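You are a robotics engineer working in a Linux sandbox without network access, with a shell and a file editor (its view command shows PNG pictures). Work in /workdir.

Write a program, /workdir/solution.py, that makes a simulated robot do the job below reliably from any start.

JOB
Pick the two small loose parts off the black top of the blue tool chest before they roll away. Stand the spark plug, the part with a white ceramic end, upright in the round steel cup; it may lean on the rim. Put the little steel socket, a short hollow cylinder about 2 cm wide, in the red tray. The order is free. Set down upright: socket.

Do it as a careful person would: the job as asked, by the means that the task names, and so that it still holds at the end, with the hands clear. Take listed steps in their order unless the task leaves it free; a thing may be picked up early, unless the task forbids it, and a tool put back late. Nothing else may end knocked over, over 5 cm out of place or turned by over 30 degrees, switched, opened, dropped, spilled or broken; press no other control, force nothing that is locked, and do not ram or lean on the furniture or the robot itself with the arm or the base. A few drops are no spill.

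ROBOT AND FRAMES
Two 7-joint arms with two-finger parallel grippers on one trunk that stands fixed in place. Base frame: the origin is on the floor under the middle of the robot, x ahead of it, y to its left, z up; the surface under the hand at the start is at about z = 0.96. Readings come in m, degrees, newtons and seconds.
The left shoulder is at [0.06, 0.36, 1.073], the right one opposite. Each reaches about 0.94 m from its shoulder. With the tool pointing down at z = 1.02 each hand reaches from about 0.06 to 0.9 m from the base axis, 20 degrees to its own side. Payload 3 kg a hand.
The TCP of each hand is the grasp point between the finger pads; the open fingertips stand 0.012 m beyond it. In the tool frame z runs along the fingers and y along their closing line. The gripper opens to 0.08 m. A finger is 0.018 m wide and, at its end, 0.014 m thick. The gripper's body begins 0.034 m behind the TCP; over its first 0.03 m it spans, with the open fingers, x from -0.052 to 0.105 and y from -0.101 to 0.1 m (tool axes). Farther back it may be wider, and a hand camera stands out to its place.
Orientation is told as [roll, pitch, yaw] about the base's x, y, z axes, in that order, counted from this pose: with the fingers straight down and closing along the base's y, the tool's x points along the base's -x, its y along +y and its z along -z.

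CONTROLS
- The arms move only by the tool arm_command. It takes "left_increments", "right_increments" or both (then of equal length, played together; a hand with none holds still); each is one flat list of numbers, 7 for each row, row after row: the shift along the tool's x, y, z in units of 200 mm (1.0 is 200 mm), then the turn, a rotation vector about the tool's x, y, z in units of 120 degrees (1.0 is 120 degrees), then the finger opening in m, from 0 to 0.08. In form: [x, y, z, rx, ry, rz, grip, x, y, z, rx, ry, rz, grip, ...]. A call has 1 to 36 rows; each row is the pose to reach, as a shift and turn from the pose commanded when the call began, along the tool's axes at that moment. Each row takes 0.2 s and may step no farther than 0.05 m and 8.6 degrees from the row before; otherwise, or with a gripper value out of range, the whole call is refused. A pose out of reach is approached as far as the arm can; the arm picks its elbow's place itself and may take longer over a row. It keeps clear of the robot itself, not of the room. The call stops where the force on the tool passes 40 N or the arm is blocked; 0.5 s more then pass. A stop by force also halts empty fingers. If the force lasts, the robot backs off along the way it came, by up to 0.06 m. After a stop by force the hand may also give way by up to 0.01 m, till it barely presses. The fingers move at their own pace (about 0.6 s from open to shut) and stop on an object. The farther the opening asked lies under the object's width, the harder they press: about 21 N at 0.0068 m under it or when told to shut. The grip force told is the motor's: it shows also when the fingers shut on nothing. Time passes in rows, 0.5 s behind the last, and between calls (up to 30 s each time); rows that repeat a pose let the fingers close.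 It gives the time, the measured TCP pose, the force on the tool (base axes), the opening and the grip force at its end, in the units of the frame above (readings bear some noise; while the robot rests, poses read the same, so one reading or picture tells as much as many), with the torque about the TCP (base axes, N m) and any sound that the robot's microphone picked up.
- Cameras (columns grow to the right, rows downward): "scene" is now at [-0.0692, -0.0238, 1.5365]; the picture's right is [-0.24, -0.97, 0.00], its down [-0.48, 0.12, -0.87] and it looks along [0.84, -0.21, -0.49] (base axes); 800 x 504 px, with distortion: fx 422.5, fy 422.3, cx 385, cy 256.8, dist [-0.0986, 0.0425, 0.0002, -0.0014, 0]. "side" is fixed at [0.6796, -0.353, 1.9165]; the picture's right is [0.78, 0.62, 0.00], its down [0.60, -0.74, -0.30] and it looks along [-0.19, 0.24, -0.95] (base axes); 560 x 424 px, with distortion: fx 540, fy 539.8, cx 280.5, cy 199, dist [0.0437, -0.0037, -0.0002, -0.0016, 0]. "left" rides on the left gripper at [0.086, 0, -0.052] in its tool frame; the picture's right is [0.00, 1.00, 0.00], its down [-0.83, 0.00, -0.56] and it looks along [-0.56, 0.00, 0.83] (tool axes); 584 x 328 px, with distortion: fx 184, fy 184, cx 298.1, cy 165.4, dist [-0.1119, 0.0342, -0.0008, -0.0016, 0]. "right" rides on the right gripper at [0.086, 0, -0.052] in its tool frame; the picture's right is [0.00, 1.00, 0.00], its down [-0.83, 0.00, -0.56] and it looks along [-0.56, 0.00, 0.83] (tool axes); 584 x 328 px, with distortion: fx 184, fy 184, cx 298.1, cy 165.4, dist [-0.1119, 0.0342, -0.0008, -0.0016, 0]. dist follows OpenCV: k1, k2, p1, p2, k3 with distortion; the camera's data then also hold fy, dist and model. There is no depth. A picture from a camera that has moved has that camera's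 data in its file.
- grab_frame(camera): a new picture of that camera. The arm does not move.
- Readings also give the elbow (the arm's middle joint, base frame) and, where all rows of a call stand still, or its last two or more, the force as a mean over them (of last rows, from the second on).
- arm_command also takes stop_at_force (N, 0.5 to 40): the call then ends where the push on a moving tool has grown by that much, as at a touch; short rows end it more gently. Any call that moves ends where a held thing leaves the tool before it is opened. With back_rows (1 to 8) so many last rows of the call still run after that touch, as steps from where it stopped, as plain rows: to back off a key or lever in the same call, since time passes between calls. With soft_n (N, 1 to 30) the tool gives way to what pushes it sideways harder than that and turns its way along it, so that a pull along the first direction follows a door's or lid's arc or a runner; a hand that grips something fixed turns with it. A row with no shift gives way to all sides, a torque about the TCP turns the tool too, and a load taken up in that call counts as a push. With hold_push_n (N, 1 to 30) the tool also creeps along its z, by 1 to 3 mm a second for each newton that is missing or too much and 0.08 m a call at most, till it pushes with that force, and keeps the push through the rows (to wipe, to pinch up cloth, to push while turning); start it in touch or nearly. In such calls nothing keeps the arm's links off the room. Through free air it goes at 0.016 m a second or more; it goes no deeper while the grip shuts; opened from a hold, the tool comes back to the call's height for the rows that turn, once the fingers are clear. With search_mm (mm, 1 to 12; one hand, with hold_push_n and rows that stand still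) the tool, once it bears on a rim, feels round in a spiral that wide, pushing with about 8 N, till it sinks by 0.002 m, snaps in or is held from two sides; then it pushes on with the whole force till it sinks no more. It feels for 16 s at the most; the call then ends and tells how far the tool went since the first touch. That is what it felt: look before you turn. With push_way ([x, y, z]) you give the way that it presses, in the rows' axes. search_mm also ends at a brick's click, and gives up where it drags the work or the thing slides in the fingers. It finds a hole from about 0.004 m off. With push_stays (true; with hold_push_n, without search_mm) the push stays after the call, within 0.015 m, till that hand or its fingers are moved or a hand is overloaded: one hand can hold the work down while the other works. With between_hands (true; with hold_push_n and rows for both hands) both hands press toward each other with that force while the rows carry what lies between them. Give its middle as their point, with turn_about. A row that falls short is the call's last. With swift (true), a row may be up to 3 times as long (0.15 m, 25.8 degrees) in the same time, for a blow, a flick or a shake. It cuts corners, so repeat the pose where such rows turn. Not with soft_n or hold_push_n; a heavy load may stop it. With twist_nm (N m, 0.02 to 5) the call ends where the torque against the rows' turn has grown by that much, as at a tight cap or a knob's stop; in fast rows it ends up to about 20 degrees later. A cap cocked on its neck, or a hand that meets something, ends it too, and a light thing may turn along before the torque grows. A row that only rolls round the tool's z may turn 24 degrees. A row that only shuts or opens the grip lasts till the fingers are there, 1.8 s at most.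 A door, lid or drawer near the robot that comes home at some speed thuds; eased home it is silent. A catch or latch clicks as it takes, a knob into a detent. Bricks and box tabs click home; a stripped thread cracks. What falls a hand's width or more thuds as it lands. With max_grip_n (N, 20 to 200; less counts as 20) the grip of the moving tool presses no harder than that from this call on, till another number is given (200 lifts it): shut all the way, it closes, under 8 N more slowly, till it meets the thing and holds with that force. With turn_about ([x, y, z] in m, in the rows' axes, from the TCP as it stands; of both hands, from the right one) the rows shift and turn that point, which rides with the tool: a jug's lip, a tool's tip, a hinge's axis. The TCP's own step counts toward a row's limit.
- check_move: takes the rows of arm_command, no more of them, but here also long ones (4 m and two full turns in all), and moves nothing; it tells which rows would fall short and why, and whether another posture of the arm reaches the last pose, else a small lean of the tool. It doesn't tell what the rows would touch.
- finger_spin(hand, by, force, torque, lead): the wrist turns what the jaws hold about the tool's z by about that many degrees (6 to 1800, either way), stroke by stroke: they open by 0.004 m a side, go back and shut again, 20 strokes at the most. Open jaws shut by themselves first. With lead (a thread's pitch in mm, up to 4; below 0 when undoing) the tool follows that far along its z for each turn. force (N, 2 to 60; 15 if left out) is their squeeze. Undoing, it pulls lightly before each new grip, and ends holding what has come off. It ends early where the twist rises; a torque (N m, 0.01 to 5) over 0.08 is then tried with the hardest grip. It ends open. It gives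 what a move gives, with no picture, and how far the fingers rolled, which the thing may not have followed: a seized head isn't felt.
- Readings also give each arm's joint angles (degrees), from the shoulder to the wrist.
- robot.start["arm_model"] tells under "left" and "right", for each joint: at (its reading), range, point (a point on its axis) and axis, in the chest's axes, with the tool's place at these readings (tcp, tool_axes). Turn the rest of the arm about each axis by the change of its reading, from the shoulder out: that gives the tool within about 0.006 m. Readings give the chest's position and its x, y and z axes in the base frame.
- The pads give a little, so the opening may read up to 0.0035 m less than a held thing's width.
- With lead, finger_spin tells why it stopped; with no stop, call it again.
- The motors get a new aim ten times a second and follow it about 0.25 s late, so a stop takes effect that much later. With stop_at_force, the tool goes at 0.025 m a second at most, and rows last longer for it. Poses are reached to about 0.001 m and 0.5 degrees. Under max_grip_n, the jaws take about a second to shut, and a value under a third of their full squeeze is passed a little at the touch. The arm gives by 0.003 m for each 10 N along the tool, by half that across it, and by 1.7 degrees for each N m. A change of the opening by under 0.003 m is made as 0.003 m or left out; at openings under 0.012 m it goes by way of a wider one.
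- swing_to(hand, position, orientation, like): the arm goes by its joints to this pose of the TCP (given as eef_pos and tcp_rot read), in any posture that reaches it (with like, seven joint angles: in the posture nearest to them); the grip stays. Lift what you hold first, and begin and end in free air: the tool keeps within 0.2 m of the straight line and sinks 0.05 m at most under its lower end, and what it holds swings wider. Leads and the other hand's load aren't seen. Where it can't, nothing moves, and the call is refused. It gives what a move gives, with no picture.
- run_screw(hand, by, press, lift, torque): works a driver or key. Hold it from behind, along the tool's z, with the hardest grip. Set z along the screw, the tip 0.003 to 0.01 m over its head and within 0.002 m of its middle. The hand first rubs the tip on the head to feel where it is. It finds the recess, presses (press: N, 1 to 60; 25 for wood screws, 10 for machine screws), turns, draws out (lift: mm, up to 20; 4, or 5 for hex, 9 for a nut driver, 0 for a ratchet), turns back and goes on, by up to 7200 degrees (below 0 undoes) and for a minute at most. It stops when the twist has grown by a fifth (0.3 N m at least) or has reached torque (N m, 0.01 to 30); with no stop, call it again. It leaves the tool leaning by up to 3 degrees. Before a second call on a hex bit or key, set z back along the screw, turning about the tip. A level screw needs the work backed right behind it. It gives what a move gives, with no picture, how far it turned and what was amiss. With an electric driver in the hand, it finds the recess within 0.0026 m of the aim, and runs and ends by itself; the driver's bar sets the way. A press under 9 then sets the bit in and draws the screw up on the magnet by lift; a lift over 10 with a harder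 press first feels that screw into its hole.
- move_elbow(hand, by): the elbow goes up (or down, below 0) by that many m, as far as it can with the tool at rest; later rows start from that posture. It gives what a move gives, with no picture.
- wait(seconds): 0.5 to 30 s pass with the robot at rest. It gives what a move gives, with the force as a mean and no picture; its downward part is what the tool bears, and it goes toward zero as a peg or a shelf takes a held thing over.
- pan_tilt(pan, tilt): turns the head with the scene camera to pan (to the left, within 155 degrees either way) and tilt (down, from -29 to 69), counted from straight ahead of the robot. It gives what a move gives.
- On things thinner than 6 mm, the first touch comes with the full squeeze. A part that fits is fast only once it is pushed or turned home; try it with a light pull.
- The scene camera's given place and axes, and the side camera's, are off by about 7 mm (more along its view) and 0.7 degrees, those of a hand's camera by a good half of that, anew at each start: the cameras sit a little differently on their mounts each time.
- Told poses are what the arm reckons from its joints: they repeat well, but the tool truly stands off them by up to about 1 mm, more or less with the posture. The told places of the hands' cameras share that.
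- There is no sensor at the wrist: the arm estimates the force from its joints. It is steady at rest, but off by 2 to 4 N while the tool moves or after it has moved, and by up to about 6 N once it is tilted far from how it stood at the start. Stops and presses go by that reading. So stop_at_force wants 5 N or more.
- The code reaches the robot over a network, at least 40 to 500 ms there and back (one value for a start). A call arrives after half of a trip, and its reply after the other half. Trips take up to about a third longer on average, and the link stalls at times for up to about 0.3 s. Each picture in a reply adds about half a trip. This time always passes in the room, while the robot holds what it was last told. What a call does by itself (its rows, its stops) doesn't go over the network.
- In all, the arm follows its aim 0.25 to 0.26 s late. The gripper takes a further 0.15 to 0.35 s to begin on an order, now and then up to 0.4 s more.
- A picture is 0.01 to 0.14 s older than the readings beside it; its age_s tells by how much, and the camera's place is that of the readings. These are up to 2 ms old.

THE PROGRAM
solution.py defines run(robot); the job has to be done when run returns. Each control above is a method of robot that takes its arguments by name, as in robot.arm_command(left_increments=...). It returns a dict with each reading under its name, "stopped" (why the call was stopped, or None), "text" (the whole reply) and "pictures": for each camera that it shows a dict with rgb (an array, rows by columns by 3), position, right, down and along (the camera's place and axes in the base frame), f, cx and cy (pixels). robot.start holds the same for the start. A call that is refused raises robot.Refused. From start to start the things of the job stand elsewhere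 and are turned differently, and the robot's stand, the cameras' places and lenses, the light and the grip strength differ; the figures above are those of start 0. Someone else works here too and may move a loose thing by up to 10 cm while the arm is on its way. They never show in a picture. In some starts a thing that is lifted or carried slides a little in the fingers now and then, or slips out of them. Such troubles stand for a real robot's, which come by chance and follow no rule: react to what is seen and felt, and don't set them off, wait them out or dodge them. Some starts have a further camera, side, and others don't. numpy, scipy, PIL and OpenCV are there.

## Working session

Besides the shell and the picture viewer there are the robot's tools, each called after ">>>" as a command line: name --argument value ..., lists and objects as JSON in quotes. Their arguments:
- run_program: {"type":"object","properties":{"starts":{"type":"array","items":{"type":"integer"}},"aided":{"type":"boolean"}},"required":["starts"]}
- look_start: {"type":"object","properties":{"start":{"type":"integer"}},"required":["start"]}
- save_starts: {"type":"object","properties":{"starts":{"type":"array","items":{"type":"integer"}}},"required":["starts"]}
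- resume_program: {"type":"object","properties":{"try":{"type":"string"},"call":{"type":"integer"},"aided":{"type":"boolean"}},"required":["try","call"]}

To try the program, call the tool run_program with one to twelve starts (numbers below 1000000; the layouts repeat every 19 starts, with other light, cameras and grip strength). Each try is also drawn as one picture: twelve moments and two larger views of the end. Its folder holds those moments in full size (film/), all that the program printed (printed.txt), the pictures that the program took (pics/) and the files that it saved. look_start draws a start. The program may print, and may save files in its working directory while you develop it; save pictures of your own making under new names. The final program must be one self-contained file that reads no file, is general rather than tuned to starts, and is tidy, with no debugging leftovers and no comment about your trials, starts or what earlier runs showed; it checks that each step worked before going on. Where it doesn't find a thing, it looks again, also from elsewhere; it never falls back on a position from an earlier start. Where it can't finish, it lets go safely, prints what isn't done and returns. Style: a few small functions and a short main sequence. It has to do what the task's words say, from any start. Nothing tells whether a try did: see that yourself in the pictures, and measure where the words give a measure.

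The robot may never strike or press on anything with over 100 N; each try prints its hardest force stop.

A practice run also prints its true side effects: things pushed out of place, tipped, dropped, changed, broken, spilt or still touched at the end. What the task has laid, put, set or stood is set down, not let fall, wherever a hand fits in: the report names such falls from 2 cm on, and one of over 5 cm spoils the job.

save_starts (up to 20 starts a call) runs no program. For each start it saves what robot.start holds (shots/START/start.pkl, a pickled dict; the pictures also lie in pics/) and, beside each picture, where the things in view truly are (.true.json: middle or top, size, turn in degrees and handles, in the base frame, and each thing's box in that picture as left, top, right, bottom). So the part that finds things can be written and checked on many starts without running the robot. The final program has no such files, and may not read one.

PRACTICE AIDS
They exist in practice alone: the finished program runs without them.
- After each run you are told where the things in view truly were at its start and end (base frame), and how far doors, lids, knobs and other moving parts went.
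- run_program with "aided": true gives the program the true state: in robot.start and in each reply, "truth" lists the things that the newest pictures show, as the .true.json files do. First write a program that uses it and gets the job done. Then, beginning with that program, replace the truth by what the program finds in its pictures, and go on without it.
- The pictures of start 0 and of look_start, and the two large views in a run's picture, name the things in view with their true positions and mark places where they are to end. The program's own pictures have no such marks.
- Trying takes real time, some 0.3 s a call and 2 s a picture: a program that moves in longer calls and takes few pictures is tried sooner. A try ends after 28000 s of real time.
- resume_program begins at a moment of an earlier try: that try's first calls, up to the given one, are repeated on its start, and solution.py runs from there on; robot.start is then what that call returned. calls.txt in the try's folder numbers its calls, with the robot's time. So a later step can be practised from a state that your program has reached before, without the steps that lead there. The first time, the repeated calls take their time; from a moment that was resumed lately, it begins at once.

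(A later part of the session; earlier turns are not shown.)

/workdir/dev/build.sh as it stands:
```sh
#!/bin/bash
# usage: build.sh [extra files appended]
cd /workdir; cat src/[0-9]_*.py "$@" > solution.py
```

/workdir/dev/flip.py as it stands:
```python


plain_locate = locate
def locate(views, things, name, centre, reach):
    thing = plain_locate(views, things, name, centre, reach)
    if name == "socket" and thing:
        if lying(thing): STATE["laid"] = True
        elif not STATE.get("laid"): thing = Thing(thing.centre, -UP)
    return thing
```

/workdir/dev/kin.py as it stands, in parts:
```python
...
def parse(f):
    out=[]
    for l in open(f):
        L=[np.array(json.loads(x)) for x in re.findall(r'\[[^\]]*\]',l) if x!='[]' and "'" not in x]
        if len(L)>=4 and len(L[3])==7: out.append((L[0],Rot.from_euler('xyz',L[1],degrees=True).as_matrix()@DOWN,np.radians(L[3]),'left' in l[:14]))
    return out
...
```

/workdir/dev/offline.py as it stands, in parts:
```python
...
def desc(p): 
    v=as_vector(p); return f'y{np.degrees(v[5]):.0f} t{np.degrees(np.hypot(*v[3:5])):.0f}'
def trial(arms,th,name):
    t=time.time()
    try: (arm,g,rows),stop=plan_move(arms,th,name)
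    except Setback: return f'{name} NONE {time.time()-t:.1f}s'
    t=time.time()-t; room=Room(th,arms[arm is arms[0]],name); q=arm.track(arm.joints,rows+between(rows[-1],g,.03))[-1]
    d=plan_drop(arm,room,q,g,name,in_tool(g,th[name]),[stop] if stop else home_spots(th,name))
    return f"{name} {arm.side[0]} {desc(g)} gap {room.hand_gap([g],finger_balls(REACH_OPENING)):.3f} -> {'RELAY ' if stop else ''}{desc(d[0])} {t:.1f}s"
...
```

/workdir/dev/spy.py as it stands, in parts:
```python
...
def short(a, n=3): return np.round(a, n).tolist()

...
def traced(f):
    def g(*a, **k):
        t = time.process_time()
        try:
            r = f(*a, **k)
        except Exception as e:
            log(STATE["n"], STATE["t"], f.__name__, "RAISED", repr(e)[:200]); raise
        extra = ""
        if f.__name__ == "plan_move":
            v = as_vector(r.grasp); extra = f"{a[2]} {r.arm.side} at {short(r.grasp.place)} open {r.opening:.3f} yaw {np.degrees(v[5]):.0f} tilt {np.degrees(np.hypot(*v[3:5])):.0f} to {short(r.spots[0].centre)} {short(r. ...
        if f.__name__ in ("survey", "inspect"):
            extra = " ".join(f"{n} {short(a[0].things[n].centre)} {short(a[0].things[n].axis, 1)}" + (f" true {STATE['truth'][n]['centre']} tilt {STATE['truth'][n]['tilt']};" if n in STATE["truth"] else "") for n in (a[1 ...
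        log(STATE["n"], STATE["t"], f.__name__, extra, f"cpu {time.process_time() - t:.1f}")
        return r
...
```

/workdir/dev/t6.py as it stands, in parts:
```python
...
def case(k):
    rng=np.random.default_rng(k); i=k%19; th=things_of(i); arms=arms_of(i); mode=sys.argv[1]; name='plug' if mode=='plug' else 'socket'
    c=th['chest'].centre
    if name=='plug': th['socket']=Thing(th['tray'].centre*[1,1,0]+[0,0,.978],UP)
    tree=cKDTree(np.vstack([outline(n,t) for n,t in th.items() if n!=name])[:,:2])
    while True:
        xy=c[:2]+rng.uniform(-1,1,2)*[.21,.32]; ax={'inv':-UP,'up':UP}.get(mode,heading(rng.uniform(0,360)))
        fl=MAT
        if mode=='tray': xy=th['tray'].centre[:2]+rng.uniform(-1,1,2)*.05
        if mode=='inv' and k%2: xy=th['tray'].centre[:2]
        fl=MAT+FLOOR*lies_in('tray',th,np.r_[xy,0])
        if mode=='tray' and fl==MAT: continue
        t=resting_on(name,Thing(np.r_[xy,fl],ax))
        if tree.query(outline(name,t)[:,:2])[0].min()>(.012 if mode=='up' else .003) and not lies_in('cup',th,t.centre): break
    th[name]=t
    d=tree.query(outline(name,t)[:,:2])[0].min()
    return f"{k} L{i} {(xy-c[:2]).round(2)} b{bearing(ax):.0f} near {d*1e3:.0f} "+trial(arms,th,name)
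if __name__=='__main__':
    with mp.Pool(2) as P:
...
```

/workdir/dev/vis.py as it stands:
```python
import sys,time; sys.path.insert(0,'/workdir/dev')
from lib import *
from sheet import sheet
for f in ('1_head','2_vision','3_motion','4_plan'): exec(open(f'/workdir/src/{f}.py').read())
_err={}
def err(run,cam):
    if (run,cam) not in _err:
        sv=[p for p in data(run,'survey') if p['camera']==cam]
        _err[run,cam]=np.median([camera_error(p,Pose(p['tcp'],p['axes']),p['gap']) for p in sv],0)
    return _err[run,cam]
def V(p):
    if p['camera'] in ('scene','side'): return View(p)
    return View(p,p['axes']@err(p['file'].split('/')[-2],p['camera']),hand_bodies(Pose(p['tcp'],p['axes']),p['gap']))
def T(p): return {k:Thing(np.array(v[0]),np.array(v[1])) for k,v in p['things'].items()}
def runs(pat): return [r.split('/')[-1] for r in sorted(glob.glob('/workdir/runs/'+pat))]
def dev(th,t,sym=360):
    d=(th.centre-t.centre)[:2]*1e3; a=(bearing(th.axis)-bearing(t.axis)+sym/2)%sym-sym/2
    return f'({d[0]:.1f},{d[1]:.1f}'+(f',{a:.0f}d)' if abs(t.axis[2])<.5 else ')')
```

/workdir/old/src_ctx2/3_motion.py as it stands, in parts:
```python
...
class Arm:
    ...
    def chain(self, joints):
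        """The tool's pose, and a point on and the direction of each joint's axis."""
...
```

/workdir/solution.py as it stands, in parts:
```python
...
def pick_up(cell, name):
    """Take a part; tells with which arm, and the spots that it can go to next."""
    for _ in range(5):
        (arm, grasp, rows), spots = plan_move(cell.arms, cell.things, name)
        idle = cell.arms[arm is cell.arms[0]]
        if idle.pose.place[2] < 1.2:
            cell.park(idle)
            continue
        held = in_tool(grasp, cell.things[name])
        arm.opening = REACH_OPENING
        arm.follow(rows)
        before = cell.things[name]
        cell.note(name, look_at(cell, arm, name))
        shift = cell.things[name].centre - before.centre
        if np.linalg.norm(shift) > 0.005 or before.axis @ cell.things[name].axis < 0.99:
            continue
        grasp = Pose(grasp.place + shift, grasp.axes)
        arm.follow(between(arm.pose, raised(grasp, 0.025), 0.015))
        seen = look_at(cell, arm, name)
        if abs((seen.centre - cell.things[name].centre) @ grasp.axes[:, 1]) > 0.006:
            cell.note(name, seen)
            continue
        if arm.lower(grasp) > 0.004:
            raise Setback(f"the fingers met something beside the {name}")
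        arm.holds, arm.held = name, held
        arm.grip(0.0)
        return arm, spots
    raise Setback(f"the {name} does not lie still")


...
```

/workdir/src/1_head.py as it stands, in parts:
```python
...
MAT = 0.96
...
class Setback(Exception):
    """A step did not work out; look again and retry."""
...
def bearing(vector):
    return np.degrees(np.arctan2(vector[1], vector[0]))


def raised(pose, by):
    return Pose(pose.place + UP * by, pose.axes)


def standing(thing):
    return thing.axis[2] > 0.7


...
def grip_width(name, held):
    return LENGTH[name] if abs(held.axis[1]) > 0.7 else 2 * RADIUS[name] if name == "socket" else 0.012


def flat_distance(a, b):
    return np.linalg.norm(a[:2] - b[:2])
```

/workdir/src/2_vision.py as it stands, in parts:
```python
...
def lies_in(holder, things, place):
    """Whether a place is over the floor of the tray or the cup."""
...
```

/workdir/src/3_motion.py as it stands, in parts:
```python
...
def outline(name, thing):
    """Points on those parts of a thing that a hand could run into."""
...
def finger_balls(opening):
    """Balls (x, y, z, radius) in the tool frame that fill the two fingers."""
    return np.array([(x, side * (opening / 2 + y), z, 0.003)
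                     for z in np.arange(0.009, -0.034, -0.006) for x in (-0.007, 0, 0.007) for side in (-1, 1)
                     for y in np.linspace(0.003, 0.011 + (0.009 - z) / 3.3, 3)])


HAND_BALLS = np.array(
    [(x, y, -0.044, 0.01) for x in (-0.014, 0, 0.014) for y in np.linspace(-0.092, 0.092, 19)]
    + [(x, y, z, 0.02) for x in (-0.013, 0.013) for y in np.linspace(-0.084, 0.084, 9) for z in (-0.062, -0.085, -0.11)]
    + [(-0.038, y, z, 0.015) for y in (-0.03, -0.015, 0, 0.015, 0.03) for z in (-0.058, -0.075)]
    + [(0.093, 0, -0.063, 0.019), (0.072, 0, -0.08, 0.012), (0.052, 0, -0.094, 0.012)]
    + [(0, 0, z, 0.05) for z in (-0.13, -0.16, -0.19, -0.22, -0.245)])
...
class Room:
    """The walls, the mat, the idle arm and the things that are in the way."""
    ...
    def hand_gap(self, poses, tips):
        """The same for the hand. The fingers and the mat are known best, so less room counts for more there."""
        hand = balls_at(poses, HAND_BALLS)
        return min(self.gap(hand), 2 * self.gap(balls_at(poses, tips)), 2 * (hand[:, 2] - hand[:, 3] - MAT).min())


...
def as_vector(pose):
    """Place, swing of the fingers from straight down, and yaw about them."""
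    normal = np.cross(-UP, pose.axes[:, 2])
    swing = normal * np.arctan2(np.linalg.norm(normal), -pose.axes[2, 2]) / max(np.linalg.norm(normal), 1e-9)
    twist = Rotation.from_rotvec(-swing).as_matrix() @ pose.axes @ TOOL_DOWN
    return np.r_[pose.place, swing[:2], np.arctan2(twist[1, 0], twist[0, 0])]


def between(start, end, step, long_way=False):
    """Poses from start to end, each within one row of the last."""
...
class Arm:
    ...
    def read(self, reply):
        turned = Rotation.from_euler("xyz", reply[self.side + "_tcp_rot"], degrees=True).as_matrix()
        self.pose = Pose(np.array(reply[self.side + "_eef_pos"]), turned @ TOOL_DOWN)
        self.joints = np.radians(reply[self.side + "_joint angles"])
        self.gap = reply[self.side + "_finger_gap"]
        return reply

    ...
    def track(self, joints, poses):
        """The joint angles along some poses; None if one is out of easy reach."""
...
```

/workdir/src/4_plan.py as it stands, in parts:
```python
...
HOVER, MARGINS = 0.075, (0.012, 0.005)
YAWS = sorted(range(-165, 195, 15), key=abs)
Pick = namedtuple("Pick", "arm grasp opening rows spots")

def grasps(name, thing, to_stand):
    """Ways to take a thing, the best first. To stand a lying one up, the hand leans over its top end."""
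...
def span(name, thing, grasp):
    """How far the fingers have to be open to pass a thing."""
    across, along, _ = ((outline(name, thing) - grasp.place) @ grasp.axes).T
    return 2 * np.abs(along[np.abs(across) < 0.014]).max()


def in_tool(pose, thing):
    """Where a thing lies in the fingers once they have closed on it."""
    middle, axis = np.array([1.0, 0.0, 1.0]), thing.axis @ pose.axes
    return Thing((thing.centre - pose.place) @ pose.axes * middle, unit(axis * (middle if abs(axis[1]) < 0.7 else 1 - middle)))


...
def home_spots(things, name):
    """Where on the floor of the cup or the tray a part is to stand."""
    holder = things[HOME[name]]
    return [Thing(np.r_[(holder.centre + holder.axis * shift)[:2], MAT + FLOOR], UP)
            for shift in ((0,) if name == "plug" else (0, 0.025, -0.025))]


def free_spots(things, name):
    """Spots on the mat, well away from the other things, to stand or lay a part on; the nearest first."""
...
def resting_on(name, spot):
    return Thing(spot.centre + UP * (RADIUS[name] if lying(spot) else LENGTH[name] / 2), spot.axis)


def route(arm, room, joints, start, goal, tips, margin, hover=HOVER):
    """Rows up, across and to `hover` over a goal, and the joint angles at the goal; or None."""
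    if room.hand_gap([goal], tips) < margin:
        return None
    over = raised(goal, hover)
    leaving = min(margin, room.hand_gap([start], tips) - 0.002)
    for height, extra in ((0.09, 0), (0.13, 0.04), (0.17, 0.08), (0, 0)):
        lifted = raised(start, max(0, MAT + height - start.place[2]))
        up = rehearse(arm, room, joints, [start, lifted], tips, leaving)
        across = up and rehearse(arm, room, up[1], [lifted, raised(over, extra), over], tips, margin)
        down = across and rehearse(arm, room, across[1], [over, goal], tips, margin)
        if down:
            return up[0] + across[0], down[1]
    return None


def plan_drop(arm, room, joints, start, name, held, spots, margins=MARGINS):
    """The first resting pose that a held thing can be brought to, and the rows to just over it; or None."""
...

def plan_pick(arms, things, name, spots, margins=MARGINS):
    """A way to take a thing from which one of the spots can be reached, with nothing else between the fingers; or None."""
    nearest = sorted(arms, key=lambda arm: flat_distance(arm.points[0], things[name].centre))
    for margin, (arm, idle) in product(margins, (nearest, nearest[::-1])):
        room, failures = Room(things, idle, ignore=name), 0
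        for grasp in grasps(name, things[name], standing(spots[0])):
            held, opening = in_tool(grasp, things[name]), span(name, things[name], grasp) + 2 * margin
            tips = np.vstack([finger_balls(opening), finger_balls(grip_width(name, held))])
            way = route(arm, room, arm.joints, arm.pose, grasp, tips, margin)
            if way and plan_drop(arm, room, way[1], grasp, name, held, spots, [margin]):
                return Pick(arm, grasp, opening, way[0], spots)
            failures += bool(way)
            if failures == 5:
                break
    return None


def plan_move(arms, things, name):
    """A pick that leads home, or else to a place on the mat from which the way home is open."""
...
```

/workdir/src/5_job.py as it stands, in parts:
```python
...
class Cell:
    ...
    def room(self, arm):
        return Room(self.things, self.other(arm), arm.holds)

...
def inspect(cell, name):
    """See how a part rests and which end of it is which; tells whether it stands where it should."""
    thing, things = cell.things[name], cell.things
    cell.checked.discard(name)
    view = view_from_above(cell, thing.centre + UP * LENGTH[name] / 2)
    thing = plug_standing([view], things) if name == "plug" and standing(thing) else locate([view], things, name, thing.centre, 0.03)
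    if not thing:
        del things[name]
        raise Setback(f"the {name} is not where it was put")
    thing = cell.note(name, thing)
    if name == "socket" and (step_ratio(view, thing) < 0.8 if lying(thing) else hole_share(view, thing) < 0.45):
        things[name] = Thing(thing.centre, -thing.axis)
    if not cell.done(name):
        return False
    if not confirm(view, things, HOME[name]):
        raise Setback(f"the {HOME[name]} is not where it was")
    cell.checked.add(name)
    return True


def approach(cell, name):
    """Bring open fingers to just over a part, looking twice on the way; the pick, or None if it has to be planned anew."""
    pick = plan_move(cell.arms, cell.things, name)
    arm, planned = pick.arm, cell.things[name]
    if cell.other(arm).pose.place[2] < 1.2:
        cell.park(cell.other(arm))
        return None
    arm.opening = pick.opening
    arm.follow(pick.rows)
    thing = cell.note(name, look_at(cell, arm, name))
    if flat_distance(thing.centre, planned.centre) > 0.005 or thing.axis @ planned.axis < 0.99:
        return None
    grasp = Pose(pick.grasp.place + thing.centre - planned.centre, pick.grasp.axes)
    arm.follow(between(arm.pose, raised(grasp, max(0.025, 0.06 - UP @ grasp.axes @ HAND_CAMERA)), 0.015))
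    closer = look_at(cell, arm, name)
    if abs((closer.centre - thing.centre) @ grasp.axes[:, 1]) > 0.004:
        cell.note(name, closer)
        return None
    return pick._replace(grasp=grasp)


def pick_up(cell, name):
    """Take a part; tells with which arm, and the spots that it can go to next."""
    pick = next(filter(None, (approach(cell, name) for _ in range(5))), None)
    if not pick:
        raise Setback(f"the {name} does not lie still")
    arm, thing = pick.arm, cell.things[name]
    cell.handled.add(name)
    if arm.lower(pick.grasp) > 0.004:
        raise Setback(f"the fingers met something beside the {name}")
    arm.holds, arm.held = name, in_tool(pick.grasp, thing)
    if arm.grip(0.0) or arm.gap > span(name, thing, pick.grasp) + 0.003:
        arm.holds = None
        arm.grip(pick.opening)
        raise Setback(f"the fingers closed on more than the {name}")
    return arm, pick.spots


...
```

```bash
cd /workdir; sed -i 's/step_ratio(view, thing) < 0.8/step_ratio(view, thing) < 0.9/' src/5_job.py; cd dev; python - <<'EOF'
s=open('offline.py').read()
a=s.index('    try: (arm,g'); b=s.index("if __name__")
s=s[:a]+'''    try: arm,g,op,rows,spots=plan_move(arms,th,name)
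    except Setback: return f'{name} NONE {time.time()-t:.1f}s'
    t=time.time()-t; room=Room(th,arms[arm is arms[0]],name); q=arm.track(arm.joints,rows+between(rows[-1],g,.03))[-1]
    d=plan_drop(arm,room,q,g,name,in_tool(g,th[name]),spots)
    return f"{name} {arm.side[0]} {desc(g)} o{op*1e3:.0f} -> {'RELAY ' if spots[0].centre[2]<.961 else ''}{desc(d[0]) if d else None} {t:.1f}s"
'''+s[b:]
open('offline.py','w').write(s)
s=open('t6.py').read()
s=s.replace("        if tree.query(outline(name,t)[:,:2])[0].min()>(.012","        if mode=='wall':\n            if np.abs((outline(name,t)-c)[:,:2]/[.222,.332]).max()<1 and .001<tree.query(outline(name,t)[:,:2])[0].min()<.006 and not lies_in('cup',th,t.centre) and flat_distance(t.centre,th['block'].centre)>.03 and fl==MAT: break\n            continue\n        if tree.query(outline(name,t)[:,:2])[0].min()>(.012")
s=s.replace("*[.21,.32]","*[.215,.325]")
s=s.replace('''    return f"{k} L{i} {(xy-c[:2]).round(2)} b{bearing(ax):.0f} near {d*1e3:.0f} "''','''    who=[n for n,o in th.items() if n!=name and cKDTree(outline(n,o)[:,:2]).query(outline(name,t)[:,:2])[0].min()<.02]
    return f"{k} L{i} {(xy-c[:2]).round(2)} b{bearing(ax):.0f} near {d*1e3:.0f} {who} "''')
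open('t6.py','w').write(s)
EOF
nproc; export OMP_NUM_THREADS=1; python offline.py; timeout 500 python t6.py wall 57
```

```text
2
0 socket r y0 t10 o28 -> y0 t10 0.4s | plug r y0 t30 o41 -> y-30 t55 0.2s
1 socket l y0 t0 o42 -> y0 t0 0.0s | plug r y0 t0 o27 -> RELAY y-45 t15 1.0s
2 socket r y-30 t10 o28 -> y0 t10 0.6s | plug r y0 t35 o27 -> y60 t55 0.4s
3 socket l y0 t0 o42 -> y0 t0 0.1s | plug r y0 t35 o41 -> y90 t55 0.3s
4 socket r y0 t0 o42 -> y0 t0 0.0s | plug r y0 t35 o41 -> y90 t55 0.5s
5 socket r y0 t0 o42 -> y0 t0 0.0s | plug r y0 t0 o41 -> RELAY y45 t0 0.7s
6 socket r y120 t0 o42 -> y0 t0 0.1s | plug r y0 t15 o41 -> RELAY y-45 t0 0.4s
7 socket r y45 t20 o42 -> y0 t20 0.1s | plug r y0 t35 o41 -> y90 t55 0.4s
8 socket r y-15 t0 o43 -> y0 t0 0.0s | plug r y0 t35 o41 -> y90 t55 0.6s
9 socket r y0 t0 o42 -> y0 t0 0.1s | plug r y0 t35 o41 -> y75 t55 0.2s
10 socket r y0 t0 o42 -> y0 t0 0.0s | plug r y0 t35 o41 -> y-30 t55 0.2s
11 socket r y0 t0 o42 -> y0 t0 0.1s | plug r y0 t35 o41 -> y90 t55 0.5s
12 socket r y0 t0 o42 -> y0 t0 0.0s | plug r y0 t0 o41 -> RELAY y45 t0 0.9s
13 socket l y0 t0 o42 -> y0 t0 0.0s | plug r y22 t0 o52 -> RELAY y-45 t10 0.3s
14 socket r y0 t0 o42 -> y0 t0 0.0s | plug r y0 t35 o41 -> y-30 t55 0.1s
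15 socket l y0 t0 o42 -> y0 t0 0.0s | plug r y0 t35 o41 -> y90 t55 0.5s
16 socket r y0 t0 o42 -> y0 t0 0.0s | plug r y0 t0 o41 -> RELAY y45 t0 0.7s
17 socket r y0 t0 o42 -> y15 t5 3.0s | plug r y0 t0 o27 -> RELAY y-45 t15 1.6s
18 socket l y0 t0 o42 -> y0 t0 0.0s | plug r y0 t15 o27 -> RELAY y-45 t0 1.6s
direct 4 relay 44 none 9 time [  1.4   40.02 155.9 ]
2 L2 [-0.03  0.25] b-139 near 1 ['tray'] socket NONE 155.9s
4 L4 [0.14 0.09] b3 near 3 ['block'] socket NONE 40.2s
14 L14 [ 0.2  -0.13] b167 near 5 ['chest'] socket NONE 40.6s
22 L3 [0.02 0.07] b18 near 2 ['tray'] socket r y18 t0 o29 -> RELAY y90 t0 40.8s
24 L5 [0.16 0.09] b123 near 4 ['block'] socket NONE 43.3s
38 L0 [0.2  0.02] b128 near 6 ['chest', 'block'] socket NONE 40.8s
42 L4 [-0.06  0.31] b-38 near 4 ['chest', 'tray'] socket NONE 39.9s
46 L8 [0.19 0.08] b-35 near 6 ['block'] socket NONE 38.6s
55 L17 [0.21 0.22] b-65 near 3 ['chest'] socket NONE 35.4s
56 L18 [0.1  0.03] b85 near 5 ['block'] socket NONE 38.5s
```

```bash
cd /workdir; python - <<'EOF'
p='src/4_plan.py'; s=open(p).read()
s=s.replace('Pick = namedtuple("Pick", "arm grasp opening rows spots")','Pick = namedtuple("Pick", "arm room margin grasp opening held rows joints")')
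a=s.index('def plan_pick(')
s=s[:a]+'''def arm_picks(arm, room, name, thing, to_stand, margin):
    """The ways in which an arm can get at a thing, with nothing else between its fingers."""
    for grasp in grasps(name, thing, to_stand):
        held, opening = in_tool(grasp, thing), span(name, thing, grasp) + 2 * margin
        tips = np.vstack([finger_balls(opening), finger_balls(grip_width(name, held))])
        way = route(arm, room, arm.joints, arm.pose, grasp, tips, margin)
        if way:
            yield Pick(arm, room, margin, grasp, opening, held, *way)


def picks(arms, things, name, to_stand, margins=MARGINS):
    """The best few ways for each arm to take a thing; those with more room, and of the nearer arm, first."""
    nearest = sorted(arms, key=lambda arm: flat_distance(arm.points[0], things[name].centre))
    for margin, (arm, idle) in product(margins, (nearest, nearest[::-1])):
        yield from islice(arm_picks(arm, Room(things, idle, name), name, things[name], to_stand, margin), 5)


def first_leading_to(spots, name, some_picks):
    return next((p for p in some_picks if plan_drop(p.arm, p.room, p.joints, p.grasp, name, p.held, spots, [p.margin])), None)


def plan_move(arms, things, name):
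    """A pick and the spots it leads to: home, or else a place on the mat, if possible one from which the way home is open."""
    def home_pick(thing, margins):
        return first_leading_to(homes, name, picks(arms, {**things, name: thing}, name, True, margins))

    homes, spots = home_spots(things, name), free_spots(things, name)
    pick = home_pick(things[name], MARGINS)
    if pick:
        return pick, homes
    any_picks = list(picks(arms, things, name, standing(things[name])))
    leading_home = (spot for spot in spots[:120] if home_pick(resting_on(name, spot), MARGINS[:1]))
    midmost = sorted(spots, key=lambda spot: flat_distance(spot.centre, things["chest"].centre))
    for spot in chain(islice(leading_home, 8), midmost[:16]) if any_picks else ():
        pick = first_leading_to([spot], name, any_picks)
        if pick:
            return pick, [spot]
    raise Setback(f"there is no safe way to take the {name}")
'''
open(p,'w').write(s)
p='src/5_job.py'; s=open(p).read()
s=s.replace('    pick = plan_move(cell.arms, cell.things, name)\n','    pick, spots = plan_move(cell.arms, cell.things, name)\n')
s=s.replace('return pick._replace(grasp=grasp)','return pick._replace(grasp=grasp), spots')
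s=s.replace('looking twice on the way; the pick, or None if','looking twice on the way; the plan, or None if')
s=s.replace('''    pick = next(filter(None, (approach(cell, name) for _ in range(5))), None)
    if not pick:
        raise Setback(f"the {name} does not lie still")
    arm, thing = pick.arm, cell.things[name]
''','''    plan = next(filter(None, (approach(cell, name) for _ in range(5))), None)
    if not plan:
        raise Setback(f"the {name} does not lie still")
    pick, spots = plan
    arm = pick.arm
''')
s=s.replace('name, in_tool(pick.grasp, thing)','name, pick.held').replace('span(name, thing, pick.grasp)','span(name, cell.things[name], pick.grasp)').replace('return arm, pick.spots','return arm, spots')
open(p,'w').write(s)
p='dev/spy.py'; s=open(p).read()
s=s.replace('v = as_vector(r.grasp); extra = f"{a[2]} {r.arm.side} at {short(r.grasp.place)} open {r.opening:.3f}','v = as_vector(r[0].grasp); extra = f"{a[2]} {r[0].arm.side} at {short(r[0].grasp.place)} open {r[0].opening:.3f}').replace('r.spots[0]','r[1][0]')
open(p,'w').write(s)
p='dev/offline.py'; s=open(p).read()
s=s.replace('try: arm,g,op,rows,spots=plan_move(arms,th,name)','try: pk,spots=plan_move(arms,th,name); arm,g,op,rows=pk.arm,pk.grasp,pk.opening,pk.rows')
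open(p,'w').write(s)
EOF
cd dev; export OMP_NUM_THREADS=1; timeout 550 python t6.py wall 95
```

```text
direct 8 relay 70 none 17 time [ 2.4   6.14 75.3 ]
2 L2 [-0.03  0.25] b-139 near 1 ['tray'] socket NONE 75.3s
4 L4 [0.14 0.09] b3 near 3 ['block'] socket NONE 1.5s
14 L14 [ 0.2  -0.13] b167 near 5 ['chest'] socket NONE 1.5s
22 L3 [0.02 0.07] b18 near 2 ['tray'] socket r y18 t0 o29 -> RELAY y90 t0 35.1s
24 L5 [0.16 0.09] b123 near 4 ['block'] socket NONE 1.7s
38 L0 [0.2  0.02] b128 near 6 ['chest', 'block'] socket NONE 1.6s
42 L4 [-0.06  0.31] b-38 near 4 ['chest', 'tray'] socket NONE 1.6s
46 L8 [0.19 0.08] b-35 near 6 ['block'] socket NONE 1.5s
55 L17 [0.21 0.22] b-65 near 3 ['chest'] socket NONE 1.5s
56 L18 [0.1  0.03] b85 near 5 ['block'] socket NONE 1.6s
61 L4 [-0.1   0.28] b-30 near 2 ['tray'] socket NONE 70.6s
65 L8 [0.15 0.08] b174 near 1 ['tray', 'block'] socket NONE 1.6s
71 L14 [ 0.06 -0.19] b16 near 3 ['plug'] socket NONE 66.3s
74 L17 [ 0.2  -0.31] b75 near 3 ['chest'] socket NONE 1.6s
77 L1 [0.21 0.13] b58 near 3 ['chest'] socket NONE 1.8s
79 L3 [-0.19 -0.  ] b-11 near 5 ['chest', 'cup'] socket NONE 1.9s
81 L5 [ 0.14 -0.03] b-2 near 2 ['cup', 'block'] socket NONE 1.8s
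94 L18 [0.13 0.21] b57 near 1 ['tray'] socket NONE 42.1s
```

```bash
cd /workdir; python - <<'EOF'
p='src/4_plan.py'; s=open(p).read()
s=s.replace('''    over = raised(goal, hover)
    leaving = min(margin, room.hand_gap([start], tips) - 0.002)
''','''    over, no_tips = raised(goal, hover), HAND_BALLS[:1]  # Going straight up, the fingers leave the way they came.
    leaving = min(margin, room.hand_gap([start], no_tips) - 0.002)
''').replace('[start, lifted], tips, leaving)','[start, lifted], no_tips, leaving)')
open(p,'w').write(s)
EOF
cd dev; export OMP_NUM_THREADS=1; timeout 250 python t6.py wall 95 | cut -c1-90 | head -16; timeout 300 python t6.py lying 76
```

```text
direct 8 relay 74 none 13 time [2.4  4.58 8.6 ]
4 L4 [0.14 0.09] b3 near 3 ['block'] socket NONE 1.5s
14 L14 [ 0.2  -0.13] b167 near 5 ['chest'] socket NONE 1.5s
24 L5 [0.16 0.09] b123 near 4 ['block'] socket NONE 1.6s
38 L0 [0.2  0.02] b128 near 6 ['chest', 'block'] socket NONE 1.5s
42 L4 [-0.06  0.31] b-38 near 4 ['chest', 'tray'] socket NONE 1.6s
46 L8 [0.19 0.08] b-35 near 6 ['block'] socket NONE 1.6s
55 L17 [0.21 0.22] b-65 near 3 ['chest'] socket NONE 1.5s
56 L18 [0.1  0.03] b85 near 5 ['block'] socket NONE 1.6s
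65 L8 [0.15 0.08] b174 near 1 ['tray', 'block'] socket NONE 1.7s
74 L17 [ 0.2  -0.31] b75 near 3 ['chest'] socket NONE 1.7s
77 L1 [0.21 0.13] b58 near 3 ['chest'] socket NONE 1.6s
79 L3 [-0.19 -0.  ] b-11 near 5 ['chest', 'cup'] socket NONE 1.9s
81 L5 [ 0.14 -0.03] b-2 near 2 ['cup', 'block'] socket NONE 1.7s
direct 32 relay 42 none 2 time [ 1.85  7.5  11.8 ]
10 L10 [ 0.2  -0.19] b-62 near 12 ['chest'] socket NONE 1.5s
14 L14 [0.15 0.09] b-163 near 6 ['block'] socket NONE 1.6s
```

```bash
cd /workdir; dev/build.sh dev/spy.py dev/flip.py; python -c "import ast;ast.parse(open('solution.py').read())"
```

```text
(no output)
```

>>> run_program --starts '[35,37,38,39,28]' --aided true

```text
start 35: the program ran to its end; ended at 612 s after 298 calls; force stops 0; side effects: none; picture: runs/019_start35/film.png
truly, at the start (base frame, m): spark plug middle [0.719, -0.3, 0.969], turned 90.0 degrees; steel cup middle [0.888, -0.195, 0.99], turned 48.0 degrees; three-eighths drive socket middle [0.556, -0.141, 0.974], turned 50.0 degrees; red tray middle [0.681, 0.071, 0.971], turned 140.0 degrees; top tool chest drawer middle [0.619, -0.1, 0.872], slid to 0.0 (shut 0.0, open 0.375); sanding block middle [0.858, -0.07, 0.971], turned 90.0 degrees
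truly, at the end (base frame, m): spark plug middle [0.885, -0.196, 1.005], turned 82.0 degrees; steel cup middle [0.888, -0.195, 0.99], turned 48.0 degrees; three-eighths drive socket middle [0.678, 0.069, 0.978], turned 150.0 degrees; red tray middle [0.681, 0.071, 0.971], turned 140.0 degrees; sanding block middle [0.858, -0.07, 0.971], turned 90.0 degrees; top tool chest drawer middle [0.619, -0.1, 0.872], slid to 0.0 (shut 0.0, open 0.375); second tool chest drawer middle [0.619, -0.1, 0.779], slid to 0.0 (shut 0.0, open 0.375)
truly, parts that move: top tool chest drawer slides from 0 (shut) to 375 (open) mm: 0 at the start, 0 to 0 on the way, 0 at the end; second tool chest drawer slides from 0 (shut) to 375 (open) mm: 0 at the start, 0 to 0 on the way, 0 at the end; third tool chest drawer slides from 0 (shut) to 375 (open) mm: 0 at the start, 0 to 0 on the way, 0 at the end; fourth tool chest drawer slides from 0 (shut) to 375 (open) mm: 0 at the start, 0 to 0 on the way, 0 at the end
Looking again: the socket is not where it was
Looking again: the plug does not lie still
Looking again: no hand can look there
Looking again: no hand can look there
Looking again: no hand can look there
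Looking again: no hand can look there
Looking again: no hand can look there
Looking again: no hand can look there
Looking again: no hand can look there
Looking again: no hand can look there
Looking again: no hand can look there
Looking again: no hand can look there
Not done: the plug was not seen to stand in the cup.

start 37: the program ran to its end; ended at 462 s after 202 calls; force stops 0; side effects: none; picture: runs/019_start37/film.png
truly, at the start (base frame, m): spark plug middle [0.669, -0.3, 0.969], turned 90.0 degrees; steel cup middle [0.739, -0.191, 0.99], turned -122.0 degrees; three-eighths drive socket middle [0.56, 0.178, 0.974], turned -45.0 degrees; red tray middle [0.718, 0.145, 0.971], turned 110.0 degrees
truly, at the end (base frame, m): spark plug middle [0.739, -0.192, 1.005], turned 97.0 degrees; steel cup middle [0.739, -0.191, 0.99], turned -122.0 degrees; three-eighths drive socket middle [0.634, 0.141, 0.978], turned 123.0 degrees; red tray middle [0.635, 0.14, 0.971], turned 110.0 degrees
truly, parts that move: top tool chest drawer slides from 0 (shut) to 375 (open) mm: 0 at the start, 0 to 0 on the way, 0 at the end; second tool chest drawer slides from 0 (shut) to 375 (open) mm: 0 at the start, 0 to 0 on the way, 0 at the end; third tool chest drawer slides from 0 (shut) to 375 (open) mm: 0 at the start, 0 to 0 on the way, 0 at the end; fourth tool chest drawer slides from 0 (shut) to 375 (open) mm: 0 at the start, 0 to 0 on the way, 0 at the end
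Looking again: the tray is not where it was
Looking again: the socket is not in the fingers
Looking again: the socket is not in the fingers
Looking again: the socket is not in the fingers
The plug stands in the cup and the socket in the tray.

start 38: the program ran to its end; ended at 174 s after 69 calls; force stops 0; side effects: none; picture: runs/019_start38/film.png
truly, at the start (base frame, m): spark plug middle [0.619, -0.35, 0.969], turned 90.0 degrees; steel cup middle [0.749, -0.225, 0.99], turned 73.0 degrees; three-eighths drive socket middle [0.408, -0.209, 0.974], turned -17.0 degrees; red tray middle [0.603, 0.116, 0.971], turned 169.0 degrees; top tool chest drawer middle [0.519, -0.15, 0.872], slid to 0.0 (shut 0.0, open 0.375)
truly, at the end (base frame, m): spark plug middle [0.745, -0.222, 1.005], turned 95.0 degrees; steel cup middle [0.749, -0.225, 0.99], turned 73.0 degrees; three-eighths drive socket middle [0.603, 0.119, 0.978], turned -32.0 degrees; red tray middle [0.603, 0.116, 0.971], turned 169.0 degrees; cam bearing cap middle [0.435, 0.58, 0.891], turned 89.0 degrees; cam bearing cap middle [0.49, 0.58, 0.891], turned 103.0 degrees; cam bearing cap middle [0.38, 0.58, 0.891], turned 75.0 degrees; cam bearing cap middle [0.545, 0.58, 0.891], turned 87.0 degrees
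truly, parts that move: top tool chest drawer slides from 0 (shut) to 375 (open) mm: 0 at the start, 0 to 0 on the way, 0 at the end; second tool chest drawer slides from 0 (shut) to 375 (open) mm: 0 at the start, 0 to 0 on the way, 0 at the end; third tool chest drawer slides from 0 (shut) to 375 (open) mm: 0 at the start, 0 to 0 on the way, 0 at the end; fourth tool chest drawer slides from 0 (shut) to 375 (open) mm: 0 at the start, 0 to 0 on the way, 0 at the end
The plug stands in the cup and the socket in the tray.

start 39: the program ran to its end; ended at 568 s after 242 calls; force stops 0; side effects: none; picture: runs/019_start39/film.png
truly, at the start (base frame, m): spark plug middle [0.669, -0.35, 0.969], turned 90.0 degrees; steel cup middle [0.711, -0.237, 0.99], turned 98.0 degrees; three-eighths drive socket middle [0.639, 0.03, 0.974], turned 60.0 degrees; red tray middle [0.512, -0.008, 0.971], turned 87.0 degrees
truly, at the end (base frame, m): spark plug middle [0.711, -0.237, 1.005], turned 174.0 degrees; steel cup middle [0.711, -0.237, 0.99], turned 98.0 degrees; three-eighths drive socket middle [0.508, -0.01, 0.978], turned -170.0 degrees; red tray middle [0.512, -0.008, 0.971], turned 87.0 degrees; cam bearing cap middle [0.43, 0.58, 0.891], turned 75.0 degrees; cam bearing cap middle [0.485, 0.58, 0.891], turned 89.0 degrees; cam bearing cap middle [0.54, 0.58, 0.891], turned 103.0 degrees
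truly, parts that move: top tool chest drawer slides from 0 (shut) to 375 (open) mm: 0 at the start, 0 to 0 on the way, 0 at the end; second tool chest drawer slides from 0 (shut) to 375 (open) mm: 0 at the start, 0 to 0 on the way, 0 at the end; third tool chest drawer slides from 0 (shut) to 375 (open) mm: 0 at the start, 0 to 0 on the way, 0 at the end; fourth tool chest drawer slides from 0 (shut) to 375 (open) mm: 0 at the start, 0 to 0 on the way, 0 at the end
Looking again: the socket is not where it was
Looking again: the socket is not in the fingers
Looking again: the socket is not where it was
Looking again: the socket is not in the fingers
Looking again: the socket is not in the fingers
The plug stands in the cup and the socket in the tray.

start 28: the program ran to its end; ended at 186 s after 82 calls; force stops 0; side effects: none; picture: runs/019_start28/film.png
truly, at the start (base frame, m): spark plug middle [0.669, -0.3, 0.969], turned 90.0 degrees; steel cup middle [0.546, -0.16, 0.99], turned 33.0 degrees; three-eighths drive socket middle [0.747, -0.019, 0.974], turned 57.0 degrees; red tray middle [0.538, 0.145, 0.971], turned 111.0 degrees; top tool chest drawer middle [0.569, -0.1, 0.872], slid to 0.0 (shut 0.0, open 0.375)
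truly, at the end (base frame, m): spark plug middle [0.546, -0.159, 1.005], turned 172.0 degrees; steel cup middle [0.546, -0.16, 0.99], turned 33.0 degrees; three-eighths drive socket middle [0.535, 0.154, 0.978], turned 8.0 degrees; red tray middle [0.538, 0.145, 0.971], turned 111.0 degrees
truly, parts that move: top tool chest drawer slides from 0 (shut) to 375 (open) mm: 0 at the start, 0 to 0 on the way, 0 at the end; second tool chest drawer slides from 0 (shut) to 375 (open) mm: 0 at the start, 0 to 0 on the way, 0 at the end; third tool chest drawer slides from 0 (shut) to 375 (open) mm: 0 at the start, 0 to 0 on the way, 0 at the end; fourth tool chest drawer slides from 0 (shut) to 375 (open) mm: 0 at the start, 0 to 0 on the way, 0 at the end
Looking again: the socket is not in the fingers
The plug stands in the cup and the socket in the tray.
```

```bash
cd /workdir; cut -c1-175 runs/019_start35/log.txt | head -32; grep -n "1v" runs/019_start35/find.txt | head -24 | cut -c1-110; echo; grep -B1 -A1 "not where" runs/019_start39/log.txt | cut -c1-190; grep -h step runs/019*/log.txt | tr -d '\n'; grep -h hole runs/019*/log.txt | tr -d '\n'
```

```text
21 38.0 survey socket [0.556, -0.141, 0.974] [-0.0, -0.0, -1.0] true [0.556, -0.141, 0.974] tilt 0; plug [0.718, -0.301, 0.969] [1.0, 0.0, 0.0] true [0.719, -0.3, 0.969] tilt 
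21 38.0 plan_move socket right at [0.556, -0.141, 0.981] open 0.043 yaw -15 tilt 25 to [0.554, -0.14, 0.96] [0.0, 1.0, 0.0] cpu 3.9
25 48.8 pick_up RAISED Setback('the socket is not where it was')
42 78.5 survey socket [0.586, -0.19, 0.974] [-0.0, -0.0, -1.0] true [0.586, -0.189, 0.974] tilt 0; plug [0.718, -0.301, 0.969] [1.0, 0.0, 0.0] true [0.719, -0.3, 0.969] tilt 9
42 78.5 plan_move plug right at [0.73, -0.301, 0.973] open 0.041 yaw 0 tilt 0 to [0.715, -0.301, 0.96] [0.7, -0.7, 0.0] cpu 3.8
42 78.5 plan_move plug right at [0.73, -0.301, 0.973] open 0.041 yaw 0 tilt 0 to [0.715, -0.301, 0.96] [0.7, -0.7, 0.0] cpu 3.7
42 78.5 plan_move plug right at [0.73, -0.301, 0.973] open 0.041 yaw 0 tilt 0 to [0.715, -0.301, 0.96] [0.7, -0.7, 0.0] cpu 3.7
42 78.5 plan_move plug right at [0.73, -0.301, 0.973] open 0.041 yaw 0 tilt 0 to [0.715, -0.301, 0.96] [0.7, -0.7, 0.0] cpu 3.7
42 78.5 plan_move plug right at [0.73, -0.301, 0.973] open 0.041 yaw 0 tilt 0 to [0.715, -0.301, 0.96] [0.7, -0.7, 0.0] cpu 3.9
42 78.5 pick_up RAISED Setback('the plug does not lie still')
56 123.5 survey socket [0.585, -0.19, 0.974] [-0.0, -0.0, -1.0] true [0.586, -0.189, 0.974] tilt 0; plug [0.718, -0.301, 0.969] [1.0, 0.0, 0.0] true [0.719, -0.3, 0.969] tilt 
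56 123.5 plan_move socket left at [0.585, -0.19, 0.981] open 0.042 yaw -60 tilt 25 to [0.594, -0.181, 0.96] [1.0, 0.0, 0.0] cpu 3.4
62 141.8 pick_up  cpu 3.5
66 157.5 set_down  cpu 0.1
  step 0.18
71 173.6 inspect socket [0.594, -0.175, 0.969] [-1.0, 0.0, -0.0] true [0.594, -0.176, 0.968] tilt 90; cpu 0.4
71 173.6 plan_move socket left at [0.589, -0.175, 0.976] open 0.042 yaw 179 tilt 45 to [0.683, 0.071, 0.964] [0.0, 0.0, 1.0] cpu 0.6
77 187.5 pick_up  cpu 0.7
  79 held socket off mm [2.0, -1.0, 2.0] tilt 15 want 15 gap 0.0185
83 205.5 set_down  cpu 0.3
  hole 1.04 tilt 0
86 212.3 inspect socket [0.679, 0.07, 0.978] [0.0, 0.0, 1.0] true [0.678, 0.069, 0.978] tilt 0; cpu 0.1
86 212.3 plan_move plug right at [0.73, -0.301, 0.973] open 0.041 yaw 0 tilt 0 to [0.714, -0.3, 0.96] [0.7, 0.7, 0.0] cpu 6.3
92 228.7 pick_up  cpu 6.5
96 240.6 set_down  cpu 0.1
99 247.5 inspect plug [0.71, -0.305, 0.969] [0.7, 0.7, 0.0] true [0.711, -0.302, 0.969] tilt 90; cpu 0.1
99 247.5 plan_move plug right at [0.729, -0.285, 0.976] open 0.042 yaw 45 tilt 30 to [0.887, -0.196, 0.964] [0.0, 0.0, 1.0] cpu 0.4
105 257.7 pick_up  cpu 0.5
  107 held plug off mm [-1.0, 0.0, 0.0] tilt 5 want 5 gap 0.0092
110 273.7 set_down  cpu 0.3
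113 282.0 inspect RAISED Setback('no hand can look there')
131 315.2 survey socket [0.678, 0.069, 0.978] [0.0, 0.0, 1.0] true [0.678, 0.069, 0.978] tilt 0; plug [0.889, -0.193, 1.005] [0.0, 0.0, 1.0] true [0.885, -0.196, 1.005] tilt 0
10:23 1v standing socket r0.01 0.98 [0.555, -0.141] 0 ('err', [-1.2, 0.2], 'tilt', 0)
11:25 1v standing socket r0.01 0.16 [0.56, -0.144] 0 ('err', [-26.4, 44.6], 'tilt', 0)
28:58 1v standing socket r0.01 1.00 [0.586, -0.191] 0 ('err', [0.1, -2.2], 'tilt', 0)
29:60 1v standing socket r0.01 1.00 [0.587, -0.193] 0 ('err', [1.4, -3.7], 'tilt', 0)
30:71 1v lying socket r0.03 0.99 [0.594, -0.175] -1 ('err', [0.3, 0.8], 'tilt', 90)
31:71 1v standing socket r0.03 0.37 [0.59, -0.177] 0 ('err', [-4.0, -1.0], 'tilt', 90)
32:73 1v lying socket r0.01 0.97 [0.592, -0.175] 1 ('err', [-2.0, 0.8], 'tilt', 90)
33:75 1v lying socket r0.01 0.98 [0.592, -0.176] -1 ('err', [-1.7, 0.3], 'tilt', 90)
34:79 1v tray r0.06 0.83 [0.692, 0.072] 140 ('err', [11.1, 0.7], 'tilt', 0)
35:86 1v lying socket r0.03 0.49 [0.681, 0.069] 33 ('err', [2.8, 0.3], 'tilt', 0)
36:86 1v lying socket r0.01 0.46 [0.683, 0.071] 17 ('err', [4.7, 1.5], 'tilt', 0)
37:86 1v standing socket r0.03 0.94 [0.679, 0.07] 0 ('err', [1.5, 0.6], 'tilt', 0)
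38:86 1v standing socket r0.01 0.93 [0.679, 0.07] 0 ('err', [1.1, 0.6], 'tilt', 0)
39:86 1v tray r0.06 0.70 [0.687, 0.07] 140 ('err', [6.2, -0.6], 'tilt', 0)
40:88 1v lying plug r0.06 0.90 [0.722, -0.3] 0 ('err', [2.5, -0.3], 'tilt', 90)
41:90 1v lying plug r0.06 0.89 [0.723, -0.299] 0 ('err', [4.3, 0.5], 'tilt', 90)
42:99 1v lying plug r0.03 0.88 [0.71, -0.305] 45 ('err', [-1.0, -2.5], 'tilt', 90)
43:101 1v lying plug r0.06 0.83 [0.712, -0.304] 45 ('err', [1.0, -1.5], 'tilt', 90)
44:103 1v lying plug r0.06 0.84 [0.712, -0.303] 45 ('err', [0.8, -1.3], 'tilt', 90)
67:155 1v lying socket r0.03 0.51 [0.682, 0.071] 171 ('err', [3.8, 1.9], 'tilt', 0)
68:155 1v lying socket r0.01 0.54 [0.683, 0.071] 7 ('err', [5.0, 2.2], 'tilt', 0)
69:155 1v standing socket r0.03 0.99 [0.679, 0.07] 0 ('err', [1.5, 0.7], 'tilt', 0)
70:155 1v standing socket r0.01 0.99 [0.679, 0.07] 0 ('err', [1.0, 0.6], 'tilt', 0)
71:155 1v tray r0.06 0.75 [0.687, 0.071] 140 ('err', [6.0, -0.4], 'tilt', 0)

21 39.9 plan_move socket left at [0.638, 0.03, 0.981] open 0.028 yaw 0 tilt 25 to [0.664, 0.048, 0.96] [0.7, 0.7, 0.0] cpu 2.6
23 49.4 pick_up RAISED Setback('the socket is not where it was')
43 88.5 survey socket [0.621, -0.019, 0.974] [-0.0, -0.0, -1.0] true [0.622, -0.019, 0.974] tilt 0; plug [0.668, -0.352, 0.969] [1.0, 0.0, 0.0] true [0.669, -0.35, 0.969] tilt 90; cpu 3.6
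--
102 234.1 plan_move socket right at [0.747, -0.107, 0.973] open 0.028 yaw 137 tilt 0 to [0.705, -0.112, 0.96] [-0.7, 0.7, 0.0] cpu 3.2
106 244.8 pick_up RAISED Setback('the socket is not where it was')
127 286.6 survey socket [0.753, -0.11, 0.969] [-0.8, 0.6, 0.0] true [0.754, -0.112, 0.968] tilt 90; plug [0.71, -0.235, 1.005] [0.0, 0.0, 1.0] true [0.711, -0.237, 1.005] tilt 0; cpu 4.1
  step 0.28  step 0.18  step 0.11  step 3.85  step 1.42  step 1.09  step 0.26  step 0.52  step 0.49  step 2.44  step 2.42  step 0.51  step 1.09  step 2.00  hole 0.79 tilt 0  hole 1.04 tilt 0  hole 0.97 tilt 0  hole 0.98 tilt 0  hole 0.97 tilt 0  hole 0.90 tilt 0  hole 0.91 tilt 0  hole 0.88 tilt 0  hole 0.86 tilt 0  hole 0.91 tilt 0
```

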